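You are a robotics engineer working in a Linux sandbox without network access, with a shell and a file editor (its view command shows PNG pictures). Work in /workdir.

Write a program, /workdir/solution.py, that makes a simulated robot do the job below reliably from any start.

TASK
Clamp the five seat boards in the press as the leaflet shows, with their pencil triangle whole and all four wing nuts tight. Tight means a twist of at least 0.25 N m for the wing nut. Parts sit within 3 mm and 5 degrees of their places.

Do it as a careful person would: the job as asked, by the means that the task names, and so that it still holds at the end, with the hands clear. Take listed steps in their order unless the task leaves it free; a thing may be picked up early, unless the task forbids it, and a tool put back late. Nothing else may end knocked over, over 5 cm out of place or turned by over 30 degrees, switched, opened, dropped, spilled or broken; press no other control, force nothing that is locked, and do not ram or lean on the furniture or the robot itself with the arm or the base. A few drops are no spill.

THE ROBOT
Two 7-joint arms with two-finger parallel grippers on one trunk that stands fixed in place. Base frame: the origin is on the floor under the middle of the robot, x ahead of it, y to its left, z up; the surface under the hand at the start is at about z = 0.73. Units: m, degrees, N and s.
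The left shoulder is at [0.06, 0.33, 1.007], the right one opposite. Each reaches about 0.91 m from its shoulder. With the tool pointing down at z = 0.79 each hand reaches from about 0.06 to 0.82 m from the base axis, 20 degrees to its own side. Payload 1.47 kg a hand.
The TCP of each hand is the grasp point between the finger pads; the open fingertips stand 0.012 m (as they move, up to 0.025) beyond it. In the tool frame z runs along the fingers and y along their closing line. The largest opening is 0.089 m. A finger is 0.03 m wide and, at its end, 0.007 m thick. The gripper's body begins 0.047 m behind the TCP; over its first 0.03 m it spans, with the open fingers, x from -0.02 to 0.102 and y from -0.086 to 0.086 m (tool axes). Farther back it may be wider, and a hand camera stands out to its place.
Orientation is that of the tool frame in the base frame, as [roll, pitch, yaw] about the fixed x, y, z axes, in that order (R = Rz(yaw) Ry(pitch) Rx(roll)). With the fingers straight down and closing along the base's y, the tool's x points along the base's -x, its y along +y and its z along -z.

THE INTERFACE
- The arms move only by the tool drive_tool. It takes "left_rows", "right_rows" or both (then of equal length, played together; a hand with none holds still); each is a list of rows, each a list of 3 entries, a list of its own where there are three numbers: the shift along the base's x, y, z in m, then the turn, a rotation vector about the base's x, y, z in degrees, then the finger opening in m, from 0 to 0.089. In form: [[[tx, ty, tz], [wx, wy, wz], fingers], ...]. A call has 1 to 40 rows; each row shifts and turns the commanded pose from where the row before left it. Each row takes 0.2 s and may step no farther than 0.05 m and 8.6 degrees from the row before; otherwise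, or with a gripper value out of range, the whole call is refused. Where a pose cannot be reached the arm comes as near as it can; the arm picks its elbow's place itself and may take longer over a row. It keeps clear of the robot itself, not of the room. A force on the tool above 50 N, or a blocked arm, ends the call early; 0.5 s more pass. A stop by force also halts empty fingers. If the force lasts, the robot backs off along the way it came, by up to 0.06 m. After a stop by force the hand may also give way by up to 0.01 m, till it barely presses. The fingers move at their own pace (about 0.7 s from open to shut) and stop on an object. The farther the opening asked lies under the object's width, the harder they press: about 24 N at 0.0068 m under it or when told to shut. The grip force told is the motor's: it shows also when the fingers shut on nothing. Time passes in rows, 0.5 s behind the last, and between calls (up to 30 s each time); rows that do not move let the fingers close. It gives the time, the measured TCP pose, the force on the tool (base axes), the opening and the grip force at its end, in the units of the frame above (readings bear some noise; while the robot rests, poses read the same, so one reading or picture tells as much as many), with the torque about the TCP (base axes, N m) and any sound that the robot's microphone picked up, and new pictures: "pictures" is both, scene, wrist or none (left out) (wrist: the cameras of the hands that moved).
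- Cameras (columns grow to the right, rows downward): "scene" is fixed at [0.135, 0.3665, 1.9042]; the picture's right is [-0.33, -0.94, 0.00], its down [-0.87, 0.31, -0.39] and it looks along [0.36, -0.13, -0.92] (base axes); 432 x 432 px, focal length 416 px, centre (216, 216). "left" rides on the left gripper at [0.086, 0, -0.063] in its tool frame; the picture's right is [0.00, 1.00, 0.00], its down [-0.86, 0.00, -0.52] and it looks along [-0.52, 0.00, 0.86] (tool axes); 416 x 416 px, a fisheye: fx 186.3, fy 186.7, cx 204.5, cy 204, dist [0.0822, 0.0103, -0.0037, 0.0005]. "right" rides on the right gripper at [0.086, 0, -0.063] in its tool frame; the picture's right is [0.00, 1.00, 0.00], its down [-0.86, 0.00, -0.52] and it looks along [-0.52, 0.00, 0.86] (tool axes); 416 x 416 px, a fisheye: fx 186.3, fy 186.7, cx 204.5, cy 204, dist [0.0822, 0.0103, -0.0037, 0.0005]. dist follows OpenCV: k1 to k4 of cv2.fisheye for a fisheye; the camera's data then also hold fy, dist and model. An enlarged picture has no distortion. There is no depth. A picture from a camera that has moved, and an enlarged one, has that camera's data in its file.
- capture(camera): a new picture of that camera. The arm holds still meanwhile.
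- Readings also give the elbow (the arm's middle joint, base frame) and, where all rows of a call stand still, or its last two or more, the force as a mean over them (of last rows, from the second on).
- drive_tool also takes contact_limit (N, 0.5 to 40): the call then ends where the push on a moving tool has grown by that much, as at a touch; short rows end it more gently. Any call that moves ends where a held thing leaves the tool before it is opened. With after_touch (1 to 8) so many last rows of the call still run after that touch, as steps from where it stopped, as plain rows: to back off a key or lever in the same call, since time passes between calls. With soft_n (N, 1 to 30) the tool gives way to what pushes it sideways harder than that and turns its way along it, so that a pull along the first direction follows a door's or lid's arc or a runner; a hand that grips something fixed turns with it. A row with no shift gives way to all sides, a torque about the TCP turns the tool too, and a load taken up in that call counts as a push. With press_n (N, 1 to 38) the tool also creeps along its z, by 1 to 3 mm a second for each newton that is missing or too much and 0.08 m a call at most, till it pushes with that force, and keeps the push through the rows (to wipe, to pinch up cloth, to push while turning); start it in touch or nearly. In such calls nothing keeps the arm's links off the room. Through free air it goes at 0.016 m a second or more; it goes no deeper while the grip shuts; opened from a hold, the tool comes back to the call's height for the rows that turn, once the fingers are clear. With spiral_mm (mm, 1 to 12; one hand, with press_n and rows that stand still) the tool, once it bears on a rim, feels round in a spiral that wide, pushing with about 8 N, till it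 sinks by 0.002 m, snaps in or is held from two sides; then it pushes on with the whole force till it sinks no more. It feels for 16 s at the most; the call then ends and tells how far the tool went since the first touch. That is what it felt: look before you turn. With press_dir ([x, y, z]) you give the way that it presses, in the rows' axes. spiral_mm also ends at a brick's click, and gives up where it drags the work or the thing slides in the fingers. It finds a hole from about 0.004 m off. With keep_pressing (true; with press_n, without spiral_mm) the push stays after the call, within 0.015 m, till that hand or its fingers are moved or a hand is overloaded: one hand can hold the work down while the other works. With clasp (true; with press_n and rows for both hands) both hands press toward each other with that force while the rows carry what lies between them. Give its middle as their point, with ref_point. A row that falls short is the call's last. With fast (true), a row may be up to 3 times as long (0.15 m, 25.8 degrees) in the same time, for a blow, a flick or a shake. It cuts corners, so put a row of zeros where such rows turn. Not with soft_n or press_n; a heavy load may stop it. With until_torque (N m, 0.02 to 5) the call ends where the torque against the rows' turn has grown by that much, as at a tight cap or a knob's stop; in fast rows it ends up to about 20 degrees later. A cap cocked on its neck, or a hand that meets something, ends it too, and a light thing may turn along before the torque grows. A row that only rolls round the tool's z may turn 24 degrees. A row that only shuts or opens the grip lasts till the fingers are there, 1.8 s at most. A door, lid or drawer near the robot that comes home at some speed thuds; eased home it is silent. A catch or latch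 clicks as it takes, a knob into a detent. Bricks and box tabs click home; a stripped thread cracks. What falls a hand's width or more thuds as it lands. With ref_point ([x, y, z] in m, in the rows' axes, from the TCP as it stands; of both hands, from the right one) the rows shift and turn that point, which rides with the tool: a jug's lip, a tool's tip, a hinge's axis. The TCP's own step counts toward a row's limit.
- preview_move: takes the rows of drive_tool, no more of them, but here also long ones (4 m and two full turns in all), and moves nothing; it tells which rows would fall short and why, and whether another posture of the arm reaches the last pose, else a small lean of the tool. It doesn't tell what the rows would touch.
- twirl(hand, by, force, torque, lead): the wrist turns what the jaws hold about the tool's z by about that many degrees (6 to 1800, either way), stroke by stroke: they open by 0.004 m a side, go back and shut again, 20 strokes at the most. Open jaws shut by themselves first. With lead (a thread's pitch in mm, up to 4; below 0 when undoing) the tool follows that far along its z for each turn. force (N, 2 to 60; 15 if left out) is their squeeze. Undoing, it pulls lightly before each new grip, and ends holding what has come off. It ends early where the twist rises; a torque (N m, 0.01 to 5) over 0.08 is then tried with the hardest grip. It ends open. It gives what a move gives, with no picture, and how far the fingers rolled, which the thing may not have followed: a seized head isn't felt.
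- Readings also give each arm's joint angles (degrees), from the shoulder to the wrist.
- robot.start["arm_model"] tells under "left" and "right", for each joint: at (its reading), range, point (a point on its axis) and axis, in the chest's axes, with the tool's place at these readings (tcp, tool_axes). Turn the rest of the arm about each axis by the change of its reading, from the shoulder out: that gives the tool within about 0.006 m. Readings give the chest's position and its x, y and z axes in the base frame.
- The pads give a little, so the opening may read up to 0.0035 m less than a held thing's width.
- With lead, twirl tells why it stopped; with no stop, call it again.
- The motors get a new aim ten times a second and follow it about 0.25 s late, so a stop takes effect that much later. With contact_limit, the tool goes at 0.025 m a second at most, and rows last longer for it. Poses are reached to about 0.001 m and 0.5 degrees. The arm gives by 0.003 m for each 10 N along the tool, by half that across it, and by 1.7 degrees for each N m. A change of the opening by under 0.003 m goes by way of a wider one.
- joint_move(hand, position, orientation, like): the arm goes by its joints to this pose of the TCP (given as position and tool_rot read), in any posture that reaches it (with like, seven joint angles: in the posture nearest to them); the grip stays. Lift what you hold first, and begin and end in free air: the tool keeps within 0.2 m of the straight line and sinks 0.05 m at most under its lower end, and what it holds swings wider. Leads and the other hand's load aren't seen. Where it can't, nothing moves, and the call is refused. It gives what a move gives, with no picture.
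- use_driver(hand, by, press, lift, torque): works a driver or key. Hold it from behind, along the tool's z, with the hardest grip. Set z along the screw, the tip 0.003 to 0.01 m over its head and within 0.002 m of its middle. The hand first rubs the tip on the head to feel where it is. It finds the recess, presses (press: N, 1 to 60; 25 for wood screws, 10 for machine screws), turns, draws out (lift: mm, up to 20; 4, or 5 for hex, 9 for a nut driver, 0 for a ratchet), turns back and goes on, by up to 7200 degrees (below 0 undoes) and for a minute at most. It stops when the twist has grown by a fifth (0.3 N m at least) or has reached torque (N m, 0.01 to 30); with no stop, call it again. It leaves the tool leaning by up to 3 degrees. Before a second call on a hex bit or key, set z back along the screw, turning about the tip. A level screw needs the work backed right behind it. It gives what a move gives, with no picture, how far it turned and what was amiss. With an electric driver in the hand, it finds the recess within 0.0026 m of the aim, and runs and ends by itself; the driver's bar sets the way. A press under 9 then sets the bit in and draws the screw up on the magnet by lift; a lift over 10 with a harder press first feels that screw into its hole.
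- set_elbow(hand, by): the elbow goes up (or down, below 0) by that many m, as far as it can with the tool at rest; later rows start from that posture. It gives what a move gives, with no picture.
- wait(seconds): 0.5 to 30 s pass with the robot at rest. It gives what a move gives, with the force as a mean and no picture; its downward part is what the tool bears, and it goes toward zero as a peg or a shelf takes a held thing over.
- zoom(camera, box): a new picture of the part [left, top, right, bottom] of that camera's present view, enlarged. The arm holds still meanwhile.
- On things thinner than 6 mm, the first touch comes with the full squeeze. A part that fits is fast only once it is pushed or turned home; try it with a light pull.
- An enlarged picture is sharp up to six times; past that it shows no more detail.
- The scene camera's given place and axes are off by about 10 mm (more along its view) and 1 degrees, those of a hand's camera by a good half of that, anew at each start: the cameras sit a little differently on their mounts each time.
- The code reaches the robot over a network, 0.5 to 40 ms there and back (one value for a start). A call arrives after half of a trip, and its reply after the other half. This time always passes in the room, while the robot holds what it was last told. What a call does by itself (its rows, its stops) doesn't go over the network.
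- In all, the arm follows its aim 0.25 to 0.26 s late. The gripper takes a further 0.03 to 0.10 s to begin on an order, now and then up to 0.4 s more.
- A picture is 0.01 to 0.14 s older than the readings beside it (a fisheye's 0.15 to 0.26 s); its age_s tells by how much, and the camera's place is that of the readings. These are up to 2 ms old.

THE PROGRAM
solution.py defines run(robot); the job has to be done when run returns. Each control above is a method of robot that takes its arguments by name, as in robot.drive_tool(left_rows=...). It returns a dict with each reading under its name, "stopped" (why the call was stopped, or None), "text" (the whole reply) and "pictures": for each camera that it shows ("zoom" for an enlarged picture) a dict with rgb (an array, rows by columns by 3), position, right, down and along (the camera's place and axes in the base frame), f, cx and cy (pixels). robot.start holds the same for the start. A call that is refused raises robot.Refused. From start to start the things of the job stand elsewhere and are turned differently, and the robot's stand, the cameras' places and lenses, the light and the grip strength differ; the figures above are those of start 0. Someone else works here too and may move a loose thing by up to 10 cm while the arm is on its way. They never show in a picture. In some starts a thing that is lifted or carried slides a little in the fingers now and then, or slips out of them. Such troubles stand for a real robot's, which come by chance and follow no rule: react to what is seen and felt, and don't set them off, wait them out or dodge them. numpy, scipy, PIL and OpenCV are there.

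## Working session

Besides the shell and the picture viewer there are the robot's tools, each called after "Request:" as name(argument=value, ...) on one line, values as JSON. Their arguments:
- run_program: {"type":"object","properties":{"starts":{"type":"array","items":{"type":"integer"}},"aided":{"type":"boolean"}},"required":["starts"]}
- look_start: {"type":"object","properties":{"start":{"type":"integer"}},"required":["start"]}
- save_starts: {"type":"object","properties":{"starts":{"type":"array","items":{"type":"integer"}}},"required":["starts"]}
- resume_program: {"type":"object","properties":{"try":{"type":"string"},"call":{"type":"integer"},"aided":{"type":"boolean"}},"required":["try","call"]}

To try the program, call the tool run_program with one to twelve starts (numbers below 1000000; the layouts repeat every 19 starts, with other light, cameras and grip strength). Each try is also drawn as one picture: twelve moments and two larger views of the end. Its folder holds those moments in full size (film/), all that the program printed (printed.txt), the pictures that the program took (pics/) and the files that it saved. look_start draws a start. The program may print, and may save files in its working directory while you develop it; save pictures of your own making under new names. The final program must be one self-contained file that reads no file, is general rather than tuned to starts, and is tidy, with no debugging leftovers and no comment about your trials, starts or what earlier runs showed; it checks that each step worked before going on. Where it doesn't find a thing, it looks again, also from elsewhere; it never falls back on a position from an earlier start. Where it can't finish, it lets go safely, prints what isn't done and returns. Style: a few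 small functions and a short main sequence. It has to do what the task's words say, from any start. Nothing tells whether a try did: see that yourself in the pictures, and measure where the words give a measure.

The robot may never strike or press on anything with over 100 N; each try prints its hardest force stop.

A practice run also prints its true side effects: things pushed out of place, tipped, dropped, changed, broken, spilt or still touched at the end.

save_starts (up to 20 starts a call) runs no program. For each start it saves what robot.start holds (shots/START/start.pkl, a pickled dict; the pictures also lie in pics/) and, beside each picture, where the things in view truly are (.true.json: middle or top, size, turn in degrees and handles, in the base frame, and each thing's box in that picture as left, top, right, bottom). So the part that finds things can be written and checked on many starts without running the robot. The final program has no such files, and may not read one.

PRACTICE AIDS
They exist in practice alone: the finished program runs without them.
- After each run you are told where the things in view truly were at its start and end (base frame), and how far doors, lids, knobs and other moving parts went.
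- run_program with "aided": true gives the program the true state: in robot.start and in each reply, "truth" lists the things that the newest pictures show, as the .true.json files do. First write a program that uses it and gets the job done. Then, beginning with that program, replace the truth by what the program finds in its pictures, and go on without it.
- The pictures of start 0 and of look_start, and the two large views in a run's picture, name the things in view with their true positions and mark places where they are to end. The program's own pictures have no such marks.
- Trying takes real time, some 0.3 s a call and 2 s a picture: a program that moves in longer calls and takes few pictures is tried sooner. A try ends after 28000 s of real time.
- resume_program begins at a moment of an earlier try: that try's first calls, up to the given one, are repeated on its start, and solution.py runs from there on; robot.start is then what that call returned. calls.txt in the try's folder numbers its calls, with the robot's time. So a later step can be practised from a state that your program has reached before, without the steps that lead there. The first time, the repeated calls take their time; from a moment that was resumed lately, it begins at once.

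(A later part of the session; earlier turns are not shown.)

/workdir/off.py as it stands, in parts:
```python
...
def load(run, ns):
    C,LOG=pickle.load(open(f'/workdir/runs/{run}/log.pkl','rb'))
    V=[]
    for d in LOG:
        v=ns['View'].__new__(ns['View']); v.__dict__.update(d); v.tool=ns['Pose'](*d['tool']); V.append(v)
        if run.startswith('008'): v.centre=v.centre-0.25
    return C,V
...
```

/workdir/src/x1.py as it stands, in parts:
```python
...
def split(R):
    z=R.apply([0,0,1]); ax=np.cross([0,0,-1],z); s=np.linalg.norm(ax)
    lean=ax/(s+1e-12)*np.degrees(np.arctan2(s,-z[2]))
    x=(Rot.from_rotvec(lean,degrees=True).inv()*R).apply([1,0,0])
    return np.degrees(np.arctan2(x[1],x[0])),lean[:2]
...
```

```bash
cd /workdir; awk '/clamp /{f=1} f' runs/033_start312/log.txt | cut -c1-200 | head -130
```

```text
[556 1141s]    clamp 0.0037 [ 1.3 -0.4 -0.4] [0.02 0.05 0.02]
[557 1142s]    wring 2 1.9 twist 0.05 [-0.03  0.03  0.05] [-1.2 -0.1  3.4] 0.0037 [0.1, -0.0, 36.8]
[558 1144s]    wring 12.0 12.3 twist 0.0 [0.03 0.   0.  ] [0.5 0.5 0. ] 0.0037 [0.1, -0.0, 36.7]
[559 1146s]    wring 12.0 11.9 twist -0.02 [ 0.03 -0.02 -0.02] [-0.2  0.2 -0.4] 0.0037 [0.0, -0.0, 36.7]
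[560 1148s]    wring 12.0 12.0 twist 0.05 [-0.04  0.02  0.05] [-0.4 -0.3  0.2] 0.0037 [0.0, -0.0, 36.6]
[561 1149s]    wring 12.0 12.0 twist -0.01 [ 0.01  0.01 -0.01] [0.5 0.  0.2] 0.0037 [0.0, -0.0, 36.6]
[562 1151s]    wring 12.0 12.0 twist -0.04 [ 0.03 -0.03 -0.04] [-0.2  0.6 -0.1] 0.0037 [0.0, 0.1, 36.6]
[563 1153s]    wring 12.0 11.8 twist 0.01 [ 0.03 -0.01  0.01] [-0.4 -0.1 -0.3] 0.0037 [0.1, -0.0, 36.5]
[564 1154s]    wring 12.0 12.1 twist 0.02 [-0.02 -0.02  0.02] [2.1 0.2 0.8] 0.0037 [0.0, 0.1, 36.5]
[564 1154s]    tightened 86.0 8 0.02
[570 1163s]    clamp 0.0045 [1.8 0.1 0.1] [-0.07  0.06  0.03]
[571 1165s]    wring 2 2.0 twist 0.07 [-0.09  0.08  0.07] [ 1.1 -0.3  0.2] 0.0045 [-1.9, 0.2, 37.8]
[572 1166s]    wring 12.0 12.3 twist 0.025 [-0.01  0.05  0.03] [ 4.2  1.2 -0.2] 0.0045 [-2.1, 0.6, 37.7]
[573 1168s]    wring 12.0 11.8 twist 0.022 [0.03 0.12 0.03] [ 1.9  3.  -0.3] 0.0045 [-2.0, 1.0, 37.6]
[574 1170s]    wring 12.0 11.9 twist 0.017 [0.03 0.15 0.02] [2.1 0.  1.3] 0.0045 [-2.0, 1.4, 37.6]
[575 1172s]    wring 12.0 12.3 twist 0.025 [0.03 0.11 0.03] [1.9 1.1 0. ] 0.0045 [-1.7, 1.7, 37.5]
[576 1173s]    wring 12.0 11.7 twist 0.017 [0.08 0.1  0.02] [0.5 1.3 0.5] 0.0045 [-1.3, 2.0, 37.8]
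[577 1175s]    wring 12.0 12.0 twist -0.001 [0.03 0.07 0.01] [ 5.3 -0.1 -0.4] 0.0045 [-1.0, 2.2, 37.8]
[578 1178s]    wring 12.0 12.0 twist 0.047 [0.17 0.01 0.05] [ 0.9  2.5 -1.1] 0.0045 [-0.5, 2.1, 37.7]
[578 1178s]    tightened 86.0 8 0.05
[585 1194s]    clamp 0.004 [-2.3  0.3  1. ] [0.02 0.07 0.03]
[586 1195s]    wring 2 1.9 twist 0.052 [-0.04  0.    0.05] [-3.1 -0.5  1.5] 0.004 [-1.0, 0.5, 37.4]
[587 1196s]    wring 12.0 12.3 twist -0.011 [ 0.03 -0.02 -0.01] [ 1.2  0.7 -0.2] 0.004 [-0.8, 0.7, 37.3]
[588 1198s]    wring 12.0 11.8 twist 0.052 [0.01 0.05 0.05] [-1.  -2.6 -0.6] 0.004 [-0.5, 0.9, 37.5]
[589 1200s]    wring 12.0 12.1 twist 0.03 [ 0.05 -0.02  0.03] [-0.2 -0.1  2.9] 0.004 [-0.2, 1.1, 37.4]
[590 1202s]    wring 12.0 12.0 twist 0.03 [ 0.02 -0.05  0.03] [ 0.   0.9 -0.5] 0.004 [0.0, 1.2, 37.4]
[591 1203s]    wring 12.0 11.9 twist 0.072 [-0.03  0.01  0.07] [-2.2 -1.2  0.5] 0.004 [0.3, 1.3, 37.2]
[592 1205s]    wring 12.0 12.1 twist 0.06 [ 0.03 -0.01  0.06] [-0.1 -0.1  2.3] 0.004 [0.6, 1.3, 37.2]
[593 1207s]    wring 12.0 12.1 twist 0.019 [ 0.   -0.02  0.02] [ 0.2 -0.3  0. ] 0.004 [1.0, 1.1, 37.1]
[593 1207s]    tightened 86.2 8 0.02
[598 1215s]    clamp 0.006 [-0.6 -0.1  0. ] [-0.13  0.09 -0.02]
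[599 1216s]    wring 2 2.1 twist -0.006 [-0.2   0.08 -0.02] [-1.4 -2.3  0.6] 0.006 [-8.0, -3.5, 39.0]
[600 1218s]    wring 12.0 12.0 twist -0.022 [-0.25  0.06 -0.03] [-2.1 -1.4 -0.3] 0.006 [-8.4, -1.7, 39.3]
[601 1219s]    wring 12.0 12.1 twist 0.064 [-0.2   0.17  0.04] [-3.1 -2.8  0.3] 0.006 [-8.6, 0.1, 39.0]
[602 1221s]    wring 12.0 11.9 twist -0.009 [-0.25  0.09 -0.01] [-1.3  0.2 -0.6] 0.006 [-8.3, 1.9, 39.0]
[603 1222s]    wring 12.0 7.8 twist 0.007 [-0.27  0.14 -0.01] [-1.8 -1.4  0.2] 0.006 [-8.0, 3.0, 39.1]
[603 1222s]    wring 12.0 0.0 twist 0.007 [-0.27  0.14 -0.01] [-1.8 -1.4  0.2] 0.006 [-8.0, 3.0, 39.1]
[603 1222s]    wring 12.0 0.0 twist 0.007 [-0.27  0.14 -0.01] [-1.8 -1.4  0.2] 0.006 [-8.0, 3.0, 39.1]
[603 1222s]    wring 12.0 0.0 twist 0.007 [-0.27  0.14 -0.01] [-1.8 -1.4  0.2] 0.006 [-8.0, 3.0, 39.1]
[603 1222s]    wring 12.0 0.0 twist 0.007 [-0.27  0.14 -0.01] [-1.8 -1.4  0.2] 0.006 [-8.0, 3.0, 39.1]
[603 1222s]    wring 12.0 0.0 twist 0.007 [-0.27  0.14 -0.01] [-1.8 -1.4  0.2] 0.006 [-8.0, 3.0, 39.1]
[603 1222s]    wring 12.0 0.0 twist 0.007 [-0.27  0.14 -0.01] [-1.8 -1.4  0.2] 0.006 [-8.0, 3.0, 39.1]
[603 1222s]    wring 12.0 0.0 twist 0.007 [-0.27  0.14 -0.01] [-1.8 -1.4  0.2] 0.006 [-8.0, 3.0, 39.1]
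[603 1222s]    wring 12.0 0.0 twist 0.007 [-0.27  0.14 -0.01] [-1.8 -1.4  0.2] 0.006 [-8.0, 3.0, 39.1]
[603 1222s]    wring 12.0 0.0 twist 0.007 [-0.27  0.14 -0.01] [-1.8 -1.4  0.2] 0.006 [-8.0, 3.0, 39.1]
[603 1222s]    wring 12.0 0.0 twist 0.007 [-0.27  0.14 -0.01] [-1.8 -1.4  0.2] 0.006 [-8.0, 3.0, 39.1]
[603 1222s]    wring 12.0 0.0 twist 0.007 [-0.27  0.14 -0.01] [-1.8 -1.4  0.2] 0.006 [-8.0, 3.0, 39.1]
[603 1222s]    tightened 45.8 16 0.01
[610 1236s]    clamp 0.0041 [-1.2  1.4  0.5] [ 0.02 -0.01  0.02]
[611 1237s]    wring 2 1.7 twist 0.04 [0.02 0.03 0.04] [0.1 0.7 0. ] 0.0041 [0.0, 0.2, 37.9]
[612 1239s]    wring 12.0 12.0 twist 0.03 [0.03 0.   0.03] [-0.8  3.4  0.7] 0.0041 [0.0, 0.2, 37.9]
[613 1240s]    wring 12.0 12.1 twist 0.12 [0.07 0.02 0.12] [ 0.6  4.1 -0.2] 0.0041 [0.0, 0.2, 37.8]
[614 1242s]    wring 10.9 11.0 twist 0.14 [ 0.07 -0.05  0.14] [ 0.8  2.6 -0.5] 0.0041 [0.0, 0.3, 37.8]
[615 1244s]    wring 10.3 9.8 twist 0.26 [ 0.01 -0.01  0.26] [-0.7  2.9  1. ] 0.0041 [0.0, 0.3, 37.8]
[616 1246s]    wring 6.9 6.9 twist 0.28 [-0.01 -0.22  0.28] [ 1.1  3.1 -0.8] 0.0045 [0.0, 0.2, 37.8]
[617 1247s]    wring 6.3 6.2 twist 0.359 [ 0.01 -0.06  0.36] [3.6 2.3 0.5] 0.0045 [0.0, 0.3, 37.8]
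[618 1248s]    wring 4.0 3.9 twist 0.49 [0.13 0.28 0.49] [ 1.   1.3 -0.2] 0.0045 [0.0, 0.3, 37.8]
[619 1250s]    wring 2.0 1.6 twist 0.51 [ 0.03 -0.05  0.51] [-2.8  3.2  0. ] 0.0045 [0.0, 0.2, 37.9]
[619 1250s]    tightened 65.2 9 0.51
[624 1257s]    clamp 0.0044 [ 0.2 -0.4  0.2] [ 0.04 -0.02  0.01]
[625 1258s]    wring 2 1.7 twist 0.063 [ 0.18 -0.06  0.06] [-3.1 -0.5  1.2] 0.0044 [-2.1, 0.8, 38.5]
[626 1260s]    wring 12.0 12.2 twist 0.053 [0.12 0.13 0.05] [-2.5  0.3  0.8] 0.0044 [-2.0, 1.3, 38.4]
[627 1262s]    wring 12.0 11.8 twist 0.057 [ 0.15 -0.08  0.05] [-5.9  0.8  0.2] 0.0044 [-1.5, 1.4, 38.3]
[628 1264s]    wring 12.0 11.6 twist 0.149 [0.1  0.06 0.14] [-5.6  0.9  1.1] 0.0044 [-1.3, 1.8, 38.2]
[629 1265s]    wring 10.0 10.1 twist 0.324 [ 0.09 -0.15  0.31] [-7.1  0.7  1. ] 0.0044 [-1.1, 2.1, 38.3]
[630 1267s]    wring 5.0 4.7 twist 0.461 [0.1  0.2  0.45] [-5.9  1.3  0. ] 0.0048 [-1.0, 2.1, 38.3]
[631 1268s]    wring 2.0 1.8 twist 0.428 [ 0.04 -0.15  0.41] [-9.3  1.6  2.8] 0.0048 [-0.8, 2.1, 38.3]
[632 1270s]    wring 2.1 2.0 twist 0.522 [0.13 0.26 0.51] [-5.4  0.  -0.2] 0.0048 [-0.8, 2.2, 38.3]
[632 1270s]    tightened 55.9 8 0.52
[635 1277s] UNWIND left [-56.8 -31.4  24.5 134.5  12.8  74.8 -38.9] [359.4, 479.8, 1019.2]
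[636 1278s]    -> [-27.2 -27.9   0.3 134.5   0.4  73.5 -27. ] [359.5, 480.5, 1020.1]
[640 1286s]    clamp 0.0039 [1.5 0.6 0.6] [ 0.04 -0.03  0.07]
[641 1287s]    wring 2 1.7 twist 0.139 [ 0.03 -0.04  0.14] [1.7 0.3 0.8] 0.0039 [0.6, 0.7, 37.6]
[642 1289s]    wring 10.3 10.1 twist 0.187 [ 0.02 -0.01  0.19] [-0.8 -3.7 -0.5] 0.0039 [1.0, 0.8, 37.6]
[643 1291s]    wring 8.9 9.0 twist 0.219 [ 0.15 -0.12  0.22] [-1.2 -1.8  0.3] 0.0039 [1.2, 0.7, 37.6]
[644 1292s]    wring 8.0 7.9 twist 0.236 [ 0.04 -0.05  0.24] [-1.6 -4.  -0.6] 0.0039 [1.3, 0.6, 37.6]
[645 1294s]    wring 7.6 7.4 twist 0.266 [ 0.09 -0.2   0.27] [-3.2 -3.8  0.4] 0.0039 [1.4, 0.5, 37.6]
[646 1296s]    wring 6.7 6.7 twist 0.232 [-0.07  0.04  0.23] [ 2.8  1.9 -3.5] 0.0039 [1.4, 0.4, 37.6]
[647 1297s]    wring 7.7 7.8 twist 0.329 [-0.1   0.18  0.33] [-0.2 -0.5 -1.5] 0.0044 [1.1, 0.3, 37.6]
[648 1299s]    wring 4.9 4.6 twist 0.33 [ 0.07 -0.19  0.33] [-2.  -0.4 -1.9] 0.0044 [1.1, 0.3, 37.6]
[649 1300s]    wring 4.9 5.1 twist 0.381 [-0.03  0.21  0.38] [ 2.1  0.9 -4.6] 0.0044 [1.1, 0.2, 37.6]
[650 1301s]    wring 3.4 3.3 twist 0.408 [-0.01 -0.12  0.41] [-1.7 -1.4 -1.1] 0.0044 [1.2, 0.1, 37.6]
[651 1303s]    wring 2.6 2.6 twist 0.419 [-0.04  0.25  0.42] [ 0.2 -0.8 -2.9] 0.0044 [1.2, 0.1, 37.6]
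[652 1304s]    wring 2.3 2.3 twist 0.439 [ 0.   -0.09  0.44] [-2.3 -0.8 -1.2] 0.0044 [1.2, 0.1, 37.6]
[653 1305s]    wring 2.0 1.9 twist 0.41 [ 0.02 -0.3   0.41] [ 0.  -0.3 -2.3] 0.0044 [1.2, -0.0, 37.7]
[654 1307s]    wring 2.6 2.5 twist 0.36 [ 0.01 -0.28  0.36] [-0.2 -0.3 -3.9] 0.0044 [1.2, -0.0, 37.7]
[655 1308s]    wring 4.0 4.0 twist 0.382 [0.05 0.23 0.38] [ 2.6  1.3 -5.5] 0.0044 [1.2, -0.1, 37.7]
[656 1309s]    wring 3.4 3.3 twist 0.509 [0.   0.25 0.51] [-1.  -0.7 -1.6] 0.0044 [1.2, -0.1, 37.8]
[656 1309s]    tightened 80.2 16 0.51
[661 1319s]    clamp 0.0053 [-2.3  0.3  0.2] [-0.1   0.13  0.1 ]
[662 1320s]    wring 2 2.4 twist 0.096 [-0.05  0.18  0.1 ] [-3.2 -0.7 -0.4] 0.0053 [-7.1, -2.7, 39.0]
[663 1322s]    wring 11.5 11.2 twist 0.081 [0.06 0.25 0.07] [-4.9 -2.3  0. ] 0.0053 [-7.4, -1.2, 38.8]
[664 1324s]    wring 12.0 12.0 twist 0.132 [0.   0.21 0.14] [-2.7  1.2 -0.5] 0.0053 [-7.7, 0.3, 39.0]
[665 1325s]    wring 10.5 10.4 twist 0.139 [-0.01  0.26  0.13] [-3.1 -0.4  0. ] 0.0053 [-7.3, 1.9, 39.1]
[666 1327s]    wring 10.3 7.2 twist 0.167 [-0.02  0.17  0.17] [-1.5  1.  -0.6] 0.0053 [-7.1, 2.8, 38.8]
[666 1327s]    wring 9.5 0.0 twist 0.167 [-0.02  0.17  0.17] [-1.5  1.  -0.6] 0.0053 [-7.1, 2.8, 38.8]
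[666 1327s]    wring 9.5 0.0 twist 0.167 [-0.02  0.17  0.17] [-1.5  1.  -0.6] 0.0053 [-7.1, 2.8, 38.8]
[666 1327s]    wring 9.5 0.0 twist 0.167 [-0.02  0.17  0.17] [-1.5  1.  -0.6] 0.0053 [-7.1, 2.8, 38.8]
[666 1327s]    wring 9.5 0.0 twist 0.167 [-0.02  0.17  0.17] [-1.5  1.  -0.6] 0.0053 [-7.1, 2.8, 38.8]
[666 1327s]    wring 9.5 0.0 twist 0.167 [-0.02  0.17  0.17] [-1.5  1.  -0.6] 0.0053 [-7.1, 2.8, 38.8]
[666 1327s]    wring 9.5 0.0 twist 0.167 [-0.02  0.17  0.17] [-1.5  1.  -0.6] 0.0053 [-7.1, 2.8, 38.8]
[666 1327s]    wring 9.5 0.0 twist 0.167 [-0.02  0.17  0.17] [-1.5  1.  -0.6] 0.0053 [-7.1, 2.8, 38.8]
[666 1327s]    wring 9.5 0.0 twist 0.167 [-0.02  0.17  0.17] [-1.5  1.  -0.6] 0.0053 [-7.1, 2.8, 38.8]
[666 1327s]    wring 9.5 0.0 twist 0.167 [-0.02  0.17  0.17] [-1.5  1.  -0.6] 0.0053 [-7.1, 2.8, 38.8]
[666 1327s]    wring 9.5 0.0 twist 0.167 [-0.02  0.17  0.17] [-1.5  1.  -0.6] 0.0053 [-7.1, 2.8, 38.8]
[666 1327s]    wring 9.5 0.0 twist 0.167 [-0.02  0.17  0.17] [-1.5  1.  -0.6] 0.0053 [-7.1, 2.8, 38.8]
[666 1327s]    tightened 43.2 16 0.17
[669 1334s] UNWIND right [ -1.7 -29.9 -20.6 134.  -10.2  74.7 -16.8] [359.4, -482.0, 1020.8]
[670 1335s]    -> [-27.1 -27.9   0.4 134.5   0.2  73.4 -26.7] [360.2, -480.3, 1019.9]
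[674 1341s]    clamp 0.0044 [0.1 2.2 0.1] [-0.13 -0.3   0.29]
[675 1343s]    wring 2 1.4 twist 0.668 [-0.03 -0.08  0.67] [ 4.2 -1.6  0.4] 0.0045 [0.8, 0.1, 37.2]
[675 1343s]    tightened 1.4 1 0.67
[680 1350s]    clamp 0.0044 [-1.1  0.7  1.9] [-0.03  0.26  0.37]
[681 1351s]    wring 2 1.4 twist 0.682 [-0.12 -0.12  0.68] [ 1.5 -1.2 -0.3] 0.0048 [-2.2, 0.6, 37.7]
[681 1351s]    tightened 1.4 1 0.68
[688 1364s]    clamp 0.004 [ 0.7 -0.1 -0.4] [0.01 0.29 0.13]
[689 1366s]    wring 2 1.3 twist 0.311 [0.02 0.12 0.31] [2.9 0.1 0.6] 0.0044 [0.2, -0.4, 37.5]
[690 1367s]    wring 5.4 5.6 twist 0.48 [-0.05 -0.28  0.48] [-0.4  0.   0.6] 0.0044 [0.2, -0.4, 37.4]
[691 1369s]    wring 2.0 1.7 twist 0.45 [0.07 0.25 0.45] [ 1.4 -1.1  0.9] 0.0044 [0.2, -0.4, 37.4]
[692 1370s]    wring 2.0 2.0 twist 0.59 [ 0.   -0.09  0.59] [-0.2 -0.1  0.1] 0.0044 [0.1, -0.4, 37.4]
[692 1370s]    tightened 10.6 4 0.59
[700 1381s]    clamp 0.0056 [ 1.5  0.1 -0.1] [0.06 0.14 0.1 ]
[701 1382s]    wring 2 1.8 twist 0.201 [0.02 0.17 0.2 ] [ 2.2  0.8 -0.1] 0.0056 [-6.4, -2.9, 38.8]
[702 1384s]    wring 8.5 8.3 twist 0.17 [0.11 0.09 0.16] [ 1.5 -1.1 -0.8] 0.0056 [-6.7, -1.8, 38.9]
[703 1386s]    wring 9.4 9.4 twist 0.248 [0.11 0.1  0.26] [ 1.8  2.  -0.3] 0.0056 [-6.9, -1.0, 38.8]
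[704 1387s]    wring 7.2 7.2 twist 0.279 [0.1  0.12 0.3 ] [1.5 3.  0.3] 0.0056 [-6.8, 0.1, 39.0]
[705 1389s]    wring 6.3 6.2 twist 0.321 [0.09 0.18 0.32] [ 0.5 -0.2  0.2] 0.0056 [-6.9, 0.8, 38.8]
[706 1390s]    wring 5.1 5.3 twist 0.343 [0.12 0.03 0.36] [2.4 2.  0. ] 0.0056 [-6.7, 1.3, 38.9]
[707 1392s]    wring 4.5 4.2 twist 0.297 [0.09 0.1  0.33] [4.9 3.6 0.3] 0.0056 [-6.4, 2.1, 39.2]
[708 1393s]    wring 5.8 3.2 twist 0.333 [0.13 0.07 0.33] [-2.1  0.4 -0.5] 0.0056 [-6.2, 2.5, 39.2]
```

```bash
cd /workdir; awk '/clamp /{f=1} f' runs/033_start312/log.txt | cut -c1-160 | sed -n 130,330p | awk '!/wring [0-9.]* 0.0 twist/' | head -90; for n in 598 603 661 666 700 708; do grep "^$n " runs/033_start312/joints.txt; done; echo; awk '/clamp /{f=1} f' runs/033_start2003/log.txt | cut -c1-160 | grep -B14 -m1 TROUBLE
```

```text
[708 1393s]    wring 5.8 3.2 twist 0.333 [0.13 0.07 0.33] [-2.1  0.4 -0.5] 0.0056 [-6.2, 2.5, 39.2]
[708 1393s]    tightened 45.5 16 0.33
[717 1409s]    clamp 0.0044 [ 1.4 -0.8 -1.1] [0.13 0.28 0.5 ]
[718 1411s]    wring 2 1.8 twist 0.73 [0.07 0.16 0.73] [ 3.9 -0.4  0.9] 0.0054 [0.4, 0.1, 36.9]
[718 1411s]    tightened 1.8 1 0.73
[723 1418s]    clamp 0.0041 [ 0.9 -0.2  0.6] [0.03 0.35 0.57]
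[723 1418s]    tightened 0 0 0.57
[730 1432s]    clamp 0.0038 [-1.3 -0.9  0.7] [-0.11 -0.32  0.26]
[731 1433s]    wring 2 1.5 twist 0.591 [0.02 0.19 0.59] [-0.3 -2.   0.6] 0.0042 [-0.5, 0.2, 37.3]
[731 1433s]    tightened 1.5 1 0.59
[736 1440s]    clamp 0.0044 [0.2 0.1 0. ] [-0.14 -0.06 -0.03]
[737 1441s]    wring 2 1.9 twist 0.027 [-0.2   0.04  0.03] [-4.3 -2.3  0.7] 0.0044 [-6.6, -4.2, 39.5]
[738 1443s]    wring 12.0 12.0 twist 0.154 [-0.08  0.    0.13] [-1.5 -4.7  0.2] 0.0054 [-6.7, -5.0, 39.8]
[739 1444s]    wring 9.9 9.9 twist 0.213 [ 0.05 -0.01  0.17] [-0.5 -6.8 -1.4] 0.0064 [-6.7, -6.0, 39.7]
[740 1446s]    wring 8.2 8.4 twist 0.301 [-0.01 -0.04  0.24] [ 0.9 -8.5  0.3] 0.0067 [-6.5, -6.7, 40.1]
[741 1447s]    stop: stopped in row 5 (right hand): the held thing left the tool; the commanded pose is now the
[741 1447s]    wring 5.7 6.3 twist -0.006 [-0.02 -0.02 -0.01] [ 0.4 -0.2  0.5] 0.0 [-4.4, -7.2, 43.3]
[741 1447s] TROUBLE the wing nut is not between the fingers @ assemble g tighten_all tighten pinched_twist
[749 1464s] HUNT wing nut [769.7, -4.7, 750.0] 0.54 0.76 [769.9, -5.1, 806.2] yaw -167.2 tilt 0.3 None
[751 1477s] survey right [ 0.7697 -0.0047  0.8165] 0 16
[758 1489s]    clamp 0.0053 [ 1.5 -1.5  0.3] [0.06 0.13 0.72]
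[758 1489s]    tightened 0 0 0.72
[763 1496s]    clamp 0.0044 [-3.   0.2  2.7] [-0.1  -0.21  0.48]
[764 1497s]    wring 2 1.8 twist 0.715 [-0.01  0.24  0.72] [1.  2.2 0. ] 0.005 [-1.9, 0.6, 38.5]
[764 1497s]    tightened 1.8 1 0.72
[771 1511s]    clamp 0.004 [ 1.2  0.  -0.2] [0.08 0.25 0.14]
[772 1512s]    wring 2 1.7 twist 0.59 [-0.06 -0.26  0.59] [-1.1 -0.7  0.3] 0.0043 [-0.3, 0.1, 37.2]
[772 1512s]    tightened 1.7 1 0.59
[777 1519s]    clamp 0.0045 [-0.8 -0.6  0.2] [-0.13 -0.07 -0.06]
[778 1520s]    wring 2 2.0 twist -0.022 [-0.13 -0.17 -0.03] [ 3.3  0.8 -0.2] 0.0045 [-6.9, -4.1, 39.2]
[779 1522s]    wring 12.0 11.7 twist 0.182 [-0.05 -0.11  0.15] [ 4.  -1.7  0.1] 0.0054 [-7.1, -4.9, 39.4]
[780 1523s]    wring 9.1 8.8 twist 0.306 [ 0.06 -0.13  0.26] [ 2.5 -4.5 -0.5] 0.0058 [-7.1, -5.6, 39.4]
[781 1525s]    wring 5.5 5.8 twist 0.306 [ 0.08 -0.08  0.25] [ 1.5 -6.5  1.1] 0.0068 [-7.2, -6.1, 39.5]
[782 1526s]    wring 5.5 5.9 twist 0.248 [ 0.09 -0.12  0.18] [ 3.8 -6.   0.4] 0.0072 [-7.2, -6.5, 39.6]
[783 1528s]    wring 7.2 7.4 twist 0.295 [ 0.02 -0.16  0.2 ] [ 4.8 -8.6  0.6] 0.0072 [-7.1, -7.2, 40.2]
[784 1529s]    wring 5.8 6.0 twist 0.131 [-0.28 -0.19  0.  ] [  8.3 -10.7   1.7] 0.0 [-5.8, -8.4, 43.3]
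[784 1529s] TROUBLE the wing nut is not between the fingers @ assemble g tighten_all tighten pinched_twist
[792 1546s] HUNT wing nut [769.7, -4.7, 750.0] 0.53 0.73 [770.0, -5.0, 806.1] yaw -168.8 tilt 0.6 None
[794 1558s] survey right [ 0.7697 -0.0047  0.8165] 0 16
[801 1572s]    clamp 0.0048 [-1.4  0.5  1.7] [-0.07 -0.15  0.67]
[801 1572s]    tightened 0 0 0.67
[806 1578s]    clamp 0.0048 [-1.7 -0.7  1.4] [-0.17 -0.15  0.67]
[806 1578s]    tightened 0 0 0.67
[814 1593s]    clamp 0.0045 [-1.7 -0.8  1.1] [-0.03  0.    0.55]
[814 1593s]    tightened 0 0 0.55
[820 1600s]    clamp 0.004 [-0.7 -0.2  0. ] [-0.22 -0.07 -0.04]
[821 1602s]    wring 2 1.9 twist -0.072 [-0.23  0.06 -0.07] [1.1 0.9 0.8] 0.004 [-6.3, -3.7, 39.1]
[822 1604s]    wring 12.0 12.1 twist 0.152 [-0.09  0.01  0.14] [-3.1 -3.9  2.3] 0.005 [-6.8, -4.7, 39.5]
[823 1605s]    wring 9.9 9.8 twist 0.238 [ 0.06 -0.03  0.21] [-2.1 -5.7  0.3] 0.0058 [-6.8, -5.3, 39.8]
[824 1606s]    wring 7.5 7.7 twist 0.268 [0.03 0.11 0.24] [-3.7 -7.2  2.8] 0.0065 [-6.9, -5.9, 39.7]
[825 1608s]    wring 6.6 6.6 twist 0.255 [-0.01  0.01  0.2 ] [ -1.4 -10.1   3. ] 0.0058 [-6.3, -6.5, 40.3]
[826 1609s]    stop: stopped in row 3 (right hand): the held thing left the tool; the commanded pose is now the
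[826 1609s]    wring 7.0 5.4 twist -0.008 [-0.03 -0.03 -0.02] [ 1.1 -0.9  0.4] 0.0 [-4.2, -7.2, 41.6]
[826 1609s] TROUBLE the wing nut is not between the fingers @ assemble g tighten_all tighten pinched_twist
[834 1626s] HUNT wing nut [769.7, -4.7, 750.0] 0.52 0.76 [769.2, -5.0, 806.4] yaw -171.8 tilt 1.3 None
[836 1638s] survey right [ 0.7697 -0.0047  0.8165] 0 16
[842 1649s]    clamp 0.0046 [1.8 0.2 0. ] [-0.05 -0.2   0.69]
[842 1649s]    tightened 0 0 0.69
[847 1656s]    clamp 0.0049 [2.5 0.8 0.2] [-0.05  0.28  0.71]
[847 1656s]    tightened 0 0 0.71
[854 1670s]    clamp 0.0045 [-0.5 -0.1 -0.1] [-0.13 -0.31  0.39]
[855 1671s]    wring 2 1.6 twist 0.53 [-0.13 -0.28  0.53] [-3.8 -1.1  0.9] 0.0045 [0.1, -0.0, 37.8]
[855 1671s]    tightened 1.6 1 0.53
[861 1680s]    clamp 0.0047 [0.9 0.5 1.6] [-0.2   0.03 -0.05]
[862 1681s]    wring 2 1.9 twist 0.012 [-0.15 -0.13  0.01] [-0.9 -0.8 -0.1] 0.0047 [-6.8, -4.0, 39.3]
[863 1682s]    wring 12.0 11.8 twist 0.149 [-0.13  0.02  0.13] [ 0.4 -2.4  0.7] 0.0056 [-7.2, -5.2, 39.3]
[864 1684s]    wring 10.0 9.9 twist 0.243 [0.03 0.01 0.19] [ 1.7 -5.9 -0.1] 0.0059 [-7.4, -5.7, 39.5]
[865 1686s]    wring 7.3 7.5 twist 0.288 [-0.01  0.01  0.23] [-1.7 -9.2  1.4] 0.0064 [-7.4, -6.2, 39.6]
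[866 1687s]    wring 6.1 6.2 twist 0.31 [ 0.01 -0.05  0.24] [ 0.3 -9.2 -0.3] 0.0067 [-7.4, -6.8, 40.1]
[867 1688s]    stop: stopped in row 4 (right hand): the held thing left the tool; the commanded pose is now the
[867 1688s]    wring 5.4 5.1 twist 0.022 [-0.03 -0.03  0.01] [ 1.1 -1.2  0.4] 0.0 [-4.5, -6.0, 42.9]
[867 1688s] TROUBLE the wing nut is not between the fingers @ assemble g tighten_all tighten pinched_twist
[875 1706s] HUNT wing nut [769.7, -4.7, 750.0] 0.53 0.76 [769.6, -5.0, 805.9] yaw -172.9 tilt 0.6 None
[877 1717s] survey right [ 0.7697 -0.0047  0.8165] 0 16
[878 1721s] UNWIND right [-48.3 -29.5  17.5 134.3   9.   74.2 -35.4] [359.8, -481.0, 1020.2]
[879 1722s]    -> [-27.  -28.    0.3 134.6   0.2  73.4 -26.8] [359.5, -480.0, 1019.9]
[885 1731s]    clamp 0.0043 [0.7 0.6 0.6] [0.12 0.32 0.72]
[885 1731s]    tightened 0 0 0.72
[890 1737s]    clamp 0.0049 [-1.2  1.1  0.5] [-0.01  0.33  0.56]
[890 1737s]    tightened 0 0 0.56
[897 1751s]    clamp 0.0046 [ 2.6 -1.9 -0.3] [0.06 0.18 0.25]
[898 1752s]    wring 2 1.4 twist 0.541 [-0.11 -0.23  0.54] [ 3.3 -0.7  0.4] 0.0046 [0.8, -0.5, 36.8]
[898 1752s]    tightened 1.4 1 0.54
[904 1760s]    clamp 0.0048 [1.5 0.1 0.1] [-0.15  0.03 -0.11]
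[905 1762s]    wring 2 1.6 twist 0.011 [-0.21 -0.01 -0.01] [-0.5 -3.6 -0.3] 0.0048 [-6.4, -3.9, 39.2]
[906 1763s]    wring 12.0 12.0 twist 0.22 [-0.2  -0.01  0.19] [-3.4 -6.8  0.9] 0.0048 [-6.7, -4.7, 39.3]
[907 1765s]    wring 8.0 8.2 twist 0.189 [-0.15  0.05  0.14] [-2.6 -8.9  0.8] 0.0052 [-7.0, -5.3, 39.6]
[908 1766s]    wring 8.9 8.8 twist 0.309 [-0.06  0.05  0.24] [ -3.  -12.    0.1] 0.0058 [-7.3, -6.2, 39.6]
[909 1768s]    wring 5.5 5.6 twist 0.253 [-0.08  0.02  0.19] [ -2.8 -11.9   1.3] 0.0058 [-6.9, -6.7, 40.0]
[910 1769s]    stop: stopped in row 4 (right hand): the held thing left the tool; the commanded pose is now the
598 right [0.7622, -0.0084, 0.845] [-161.3, -11.3, -35.3] [11.9, 57.2, 22.4, 61.2, -25.4, 43.7, 69.7] 0.006
603 right [0.7617, -0.0017, 0.8451] [-160.9, -11.6, -81.2] [28.0, 66.3, 4.1, 39.3, -23.7, 61.8, 117.5] 0.006
661 right [0.7627, -0.0077, 0.8447] [158.8, -5.0, 101.7] [15.1, 56.4, 16.7, 61.2, -19.1, 42.9, -67.2] 0.0053
666 right [0.7626, -0.0019, 0.8446] [158.8, -5.2, 58.5] [29.1, 65.3, 0.0, 41.4, -18.5, 59.6, -20.9] 0.0053
700 right [0.7634, -0.0078, 0.8445] [168.4, -18.5, 59.1] [6.8, 60.1, 32.6, 59.7, -35.9, 46.4, -17.1] 0.0056
708 right [0.7635, -0.0022, 0.8449] [168.1, -18.3, 13.6] [23.3, 68.1, 17.8, 37.2, -36.4, 64.6, 29.2] 0.0056

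[777 1519s]    wring 2.3 2.5 twist 0.47 [0.08 0.22 0.47] [ 1.3  0.4 -2.9] 0.0046 [-0.1, 0.2, 37.5]
[778 1520s]    wring 2.0 1.9 twist 0.55 [0.08 0.16 0.55] [-0.7 -0.8 -2.7] 0.0046 [-0.1, 0.2, 37.5]
[778 1520s]    tightened 12.1 5 0.55
[783 1528s]    clamp 0.0043 [-0.6 -2.7  0.3] [-0.18 -0.09  0.08]
[784 1529s]    wring 2 1.8 twist 0.168 [-0.14 -0.13  0.14] [-0.3 -3.7 -0.4] 0.0043 [-7.8, -3.9, 38.7]
[785 1531s]    wring 9.5 9.3 twist 0.343 [-0.07 -0.31  0.31] [-1.  -4.6  0.4] 0.0045 [-8.1, -3.9, 39.1]
[786 1532s]    wring 4.5 4.6 twist 0.27 [-0.04 -0.18  0.23] [ 0.1 -4.8  0.1] 0.0055 [-8.2, -4.0, 39.2]
[787 1534s]    wring 6.6 6.6 twist 0.276 [ 0.04 -0.18  0.23] [ 0.6 -5.2  0.8] 0.0055 [-8.4, -3.9, 39.3]
[788 1535s]    wring 6.4 6.6 twist 0.389 [ 0.01 -0.18  0.34] [-1.5 -6.5  0.5] 0.0063 [-8.5, -4.0, 39.4]
[789 1536s]    wring 3.2 3.3 twist 0.321 [ 0.01 -0.03  0.26] [-1.4 -8.   0.5] 0.0069 [-8.4, -4.3, 39.4]
[790 1538s]    wring 5.1 5.1 twist 0.333 [-0.01  0.    0.26] [-1.9 -9.9  0.8] 0.0075 [-8.3, -4.5, 39.4]
[791 1539s]    wring 4.8 4.7 twist 0.346 [-0.06  0.    0.27] [ -1.4 -10.3   2. ] 0.0075 [-8.1, -4.9, 39.7]
[792 1540s]    stop: stopped in row 4 (right hand): the held thing left the tool; the commanded pose is now the
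[792 1540s]    wring 4.4 4.8 twist 0.028 [0.01 0.   0.02] [ 0.9 -0.8  0.8] 0.0 [-5.3, -4.5, 44.4]
[792 1540s] TROUBLE the wing nut is not between the fingers @ assemble g tighten_all tighten pinched_twist
```

```bash
cd /workdir; cat src/x_tight.py; ls -la --time-style=full-iso runs/033_start312/{solution.py,log.txt,film.png} runs/033_start2003/{solution.py,log.txt,film.png} runs/032_start30[04]/{solution.py,film.png} runs/032_start312/{solution.py,film.png}| awk '{print $7,$9}'; ls runs/033_start312/state; sed -n 731,737p runs/033_start312/calls.txt; grep -n "^73[0-7] " runs/033_start312/joints.txt | cut -c1-150; wc -l runs/033_start312/calls.txt; nproc; uptime
```

```text
DEV['bench'] = None
def run(robot):
    name = 'runs/' + open('/workdir/probe.txt').read().strip()
    bench = restore(robot, f'/workdir/{name}/state/end.pkl')
    try:
        nuts = [p for p in bench.parts if p.kind is NUT]
        for nut in sorted(nuts, key=lambda n: -n.pose.p[1]):
            nut.hand = hand = bench.hands[int(nut.pose.p[1] < bench.press.p[1])]
            stud = nut.pose.p
            hand.settle(astride(bench, nut, 0.03)[0], 0.001)
            hand.drive([hand.pose] * 5)
            zero = twist(hand, stud)
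            hand.fingers(0)
            h0, out = hand.heading, []
            for k in range(22):
                hand.drive([hand.pose] * 4)
                out.append((round(h0 - hand.heading, 1), round(float(twist(hand, stud) - zero), 2)))
                if out[-1][1] > 0.6: break
                hand.drive([screwed(hand.pose, stud, 1.2)] * 2)
            print(hand.name, mm(stud[:2]), hand.width, ' '.join(f'{a}:{t}' for a, t in out))
            hand.fingers(CLEAR_OF_WINGS); hand.shift(0.04 * Z)
    except Exception as e:
        print(traceback.format_exc())
00:00:00.000000000 runs/032_start300/film.png
11:55:46.587734399 runs/032_start300/solution.py
00:00:00.000000000 runs/032_start304/film.png
11:55:22.532160593 runs/032_start304/solution.py
00:00:00.000000000 runs/032_start312/film.png
11:55:22.416221450 runs/032_start312/solution.py
00:00:00.000000000 runs/033_start2003/film.png
13:31:58.431561033 runs/033_start2003/log.txt
12:43:35.446773005 runs/033_start2003/solution.py
00:00:00.000000000 runs/033_start312/film.png
13:30:38.854498434 runs/033_start312/log.txt
12:43:35.916013005 runs/033_start312/solution.py
step0.pkl
step1.pkl
step10.pkl
step11.pkl
step12.pkl
step13.pkl
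step14.pkl
step15.pkl
step2.pkl
step3.pkl
step4.pkl
step5.pkl
step6.pkl
step7.pkl
step8.pkl
step9.pkl
t741.pkl
t784.pkl
t826.pkl
t867.pkl
t910.pkl
t955.pkl
731 1432.9 s drive_tool
732 1434.2 s drive_tool
733 1436.6 s drive_tool
734 1437.5 s drive_tool
735 1438.4 s drive_tool
736 1439.7 s drive_tool
737 1441.0 s drive_tool
527:730 right [0.6192, -0.0046, 0.8427] [179.8, -0.1, -20.8] [11.5, 45.3, 27.6, 76.7, -21.9, 63.3, 62.7] 0.0038
528:731 right [0.6192, -0.0046, 0.8427] [179.8, -0.2, -22.3] [11.7, 45.2, 27.2, 76.8, -21.6, 63.2, 64.1] 0.0042
529:732 right [0.6192, -0.0047, 0.8425] [179.8, -0.1, -23.2] [11.8, 45.1, 27.1, 76.8, -21.5, 63.2, 64.9] 0.0578
530:733 right [0.7611, -0.0088, 0.8644] [-174.7, -21.2, 10.5] [8.6, 56.8, 28.8, 60.7, -31.0, 46.8, 26.8] 0.0578
531:734 right [0.7626, -0.007, 0.8436] [-174.8, -21.6, 10.6] [9.1, 58.4, 27.7, 61.2, -31.7, 44.2, 27.5] 0.0578
532:735 right [0.7629, -0.0087, 0.8452] [-174.6, -21.2, 11.0] [8.8, 58.6, 28.2, 60.6, -31.3, 45.0, 26.4] 0.0578
533:736 right [0.763, -0.0088, 0.845] [-174.9, -21.2, 11.0] [9.0, 58.6, 28.0, 60.5, -31.5, 45.1, 26.6] 0.0044
534:737 right [0.7631, -0.0089, 0.845] [-175.1, -21.2, 9.1] [9.7, 58.5, 27.1, 60.2, -31.6, 45.4, 28.9] 0.0044
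959 runs/033_start312/calls.txt
2
 13:47:04 up 19:31,  0 users,  load average: 0.00, 0.00, 0.00
```

```bash
cd /workdir; for d in runs/02[2-9]_* runs/03*; do s=$(stat -c %y $d/solution.py 2>/dev/null| cut -c12-19); e=$(stat -c %y $d/log.txt 2>/dev/null | cut -c12-19); echo "$d $s $e $(tail -1 $d/calls.txt)"; done; python - <<'E'
import pickle,glob,json
for f in sorted(glob.glob('runs/*/state/step1.pkl')):
    s=pickle.load(open(f,'rb')); n=int(f.split('start')[1].split('/')[0].split('_')[0])
    print(n%19, s['press'][0][:2].round(3))
E
```

```text
runs/022_start1000 02:02:28 02:43:10 1037 1975.4 s drive_tool
runs/022_start1001 02:02:28 02:30:17 947 1371.5 s zoom
runs/022_start1002 02:02:28 02:22:12 640 1068.9 s joint_move
runs/022_start1003 02:02:28 02:11:01 309 431.1 s drive_tool
runs/023_start1002 03:02:04 03:40:07 894 1744.2 s drive_tool
runs/023_start1003 03:02:03 04:50:33 2247 4771.9 s zoom
runs/023_start1004 03:02:04 03:43:55 1008 1940.3 s drive_tool
runs/023_start1005 03:02:03 03:17:31 501 747.6 s drive_tool
runs/024_start200 05:04:19 05:30:37 796 1615.6 s joint_move
runs/024_start201 05:04:18 05:28:08 727 1444.3 s drive_tool
runs/024_start202 05:04:19 05:29:01 799 1504.2 s drive_tool
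runs/024_start205 05:04:19 05:29:15 789 1517.2 s drive_tool
runs/025_start200 05:37:04 05:43:24 364 527.8 s zoom
runs/026_start200 05:44:17 05:47:36 472 728.1 s drive_tool
runs/027_start203 05:49:26 06:13:08 664 1401.1 s drive_tool
runs/027_start204 05:49:26 06:14:13 743 1501.0 s drive_tool
runs/027_start206 05:49:07 06:13:53 722 1462.0 s drive_tool
runs/027_start207 05:49:09 06:12:21 650 1330.8 s drive_tool
runs/027_start208 05:49:09 06:06:51 594 865.1 s joint_move
runs/027_start209 05:49:10 06:14:23 710 1486.4 s drive_tool
runs/027_start210 05:49:28 06:15:59 1096 1436.2 s drive_tool
runs/027_start211 05:49:26 06:13:17 664 1361.8 s drive_tool
runs/028_start208 06:20:45 06:52:32 859 1542.0 s drive_tool
runs/028_start210 06:20:27 06:50:12 744 1510.1 s drive_tool
runs/028_start212 06:20:48 06:52:47 814 1590.2 s joint_move
runs/028_start213 06:21:07 06:49:05 697 1414.1 s drive_tool
runs/028_start214 06:20:46 06:53:46 776 1636.9 s drive_tool
runs/028_start215 06:20:27 07:00:14 1011 1954.4 s joint_move
runs/028_start216 06:20:27 06:53:12 874 1592.2 s drive_tool
runs/028_start217 06:20:27 07:00:04 1032 2005.0 s joint_move
runs/028_start218 06:20:46 06:49:26 695 1450.7 s drive_tool
runs/029_start1006 07:09:24 07:42:29 895 1775.9 s drive_tool
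runs/029_start1007 07:09:24 07:43:47 927 1813.0 s drive_tool
runs/029_start219 07:09:22 07:37:28 664 1359.0 s drive_tool
runs/029_start220 07:09:24 07:35:29 614 1290.5 s drive_tool
runs/030_start220 08:13:08 08:31:35 749 1462.0 s drive_tool
runs/031_start2000 09:14:42 09:51:17 793 1554.3 s drive_tool
runs/031_start2001 09:14:40 09:52:19 869 1674.0 s drive_tool
runs/031_start2003 09:14:41 09:32:43 495 771.6 s drive_tool
runs/032_start300 11:55:46  833 1603.0 s drive_tool
runs/032_start301 11:55:44  755 1500.3 s drive_tool
runs/032_start302 11:55:22  786 1554.3 s drive_tool
runs/032_start303 11:55:23  777 1474.6 s joint_move
runs/032_start304 11:55:22  807 1541.0 s drive_tool
runs/032_start312 11:55:22  978 1943.1 s joint_move
runs/033_start2003 12:43:35 13:31:58 1037 2010.5 s drive_tool
runs/033_start312 12:43:35 13:30:38 959 1859.6 s drive_tool
0 [0.645 0.196]
12 [0.645 0.146]
12 [0.645 0.146]
8 [0.695 0.147]
6 [0.645 0.197]
14 [0.645 0.147]
3 [0.645 0.096]
5 [0.645 0.147]
6 [0.645 0.197]
8 [0.695 0.147]
14 [0.645 0.147]
18 [0.645 0.046]
3 [0.645 0.097]
6 [0.645 0.196]
9 [ 0.645 -0.003]
5 [0.645 0.147]
6 [0.645 0.197]
7 [0.645 0.147]
8 [0.694 0.146]
9 [ 0.645 -0.003]
10 [0.645 0.097]
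0 [0.645 0.196]
1 [0.645 0.146]
4 [0.645 0.047]
10 [0.645 0.096]
15 [0.645 0.147]
8 [0.695 0.146]
0 [0.645 0.196]
4 [0.645 0.046]
15 [0.645 0.147]
16 [0.645 0.047]
6 [0.645 0.197]
8 [0.695 0.147]
12 [0.645 0.147]
13 [0.645 0.146]
14 [0.645 0.146]
14 [0.645 0.146]
15 [0.645 0.147]
16 [0.645 0.047]
17 [0.645 0.046]
10 [0.645 0.097]
11 [0.645 0.047]
12 [0.645 0.146]
15 [0.645 0.147]
13 [0.645 0.147]
14 [0.645 0.147]
16 [0.645 0.046]
17 [0.645 0.047]
18 [0.645 0.047]
0 [0.645 0.196]
1 [0.645 0.147]
2 [0.645 0.046]
18 [0.645 0.047]
1 [0.645 0.146]
3 [0.645 0.096]
4 [0.645 0.047]
5 [0.645 0.146]
6 [0.646 0.197]
7 [0.645 0.146]
8 [0.695 0.147]
9 [ 0.645 -0.003]
18 [0.645 0.046]
0 [0.645 0.197]
10 [0.645 0.097]
11 [0.645 0.047]
5 [0.645 0.147]
6 [0.645 0.196]
8 [0.695 0.147]
8 [0.695 0.147]
8 [0.695 0.147]
```

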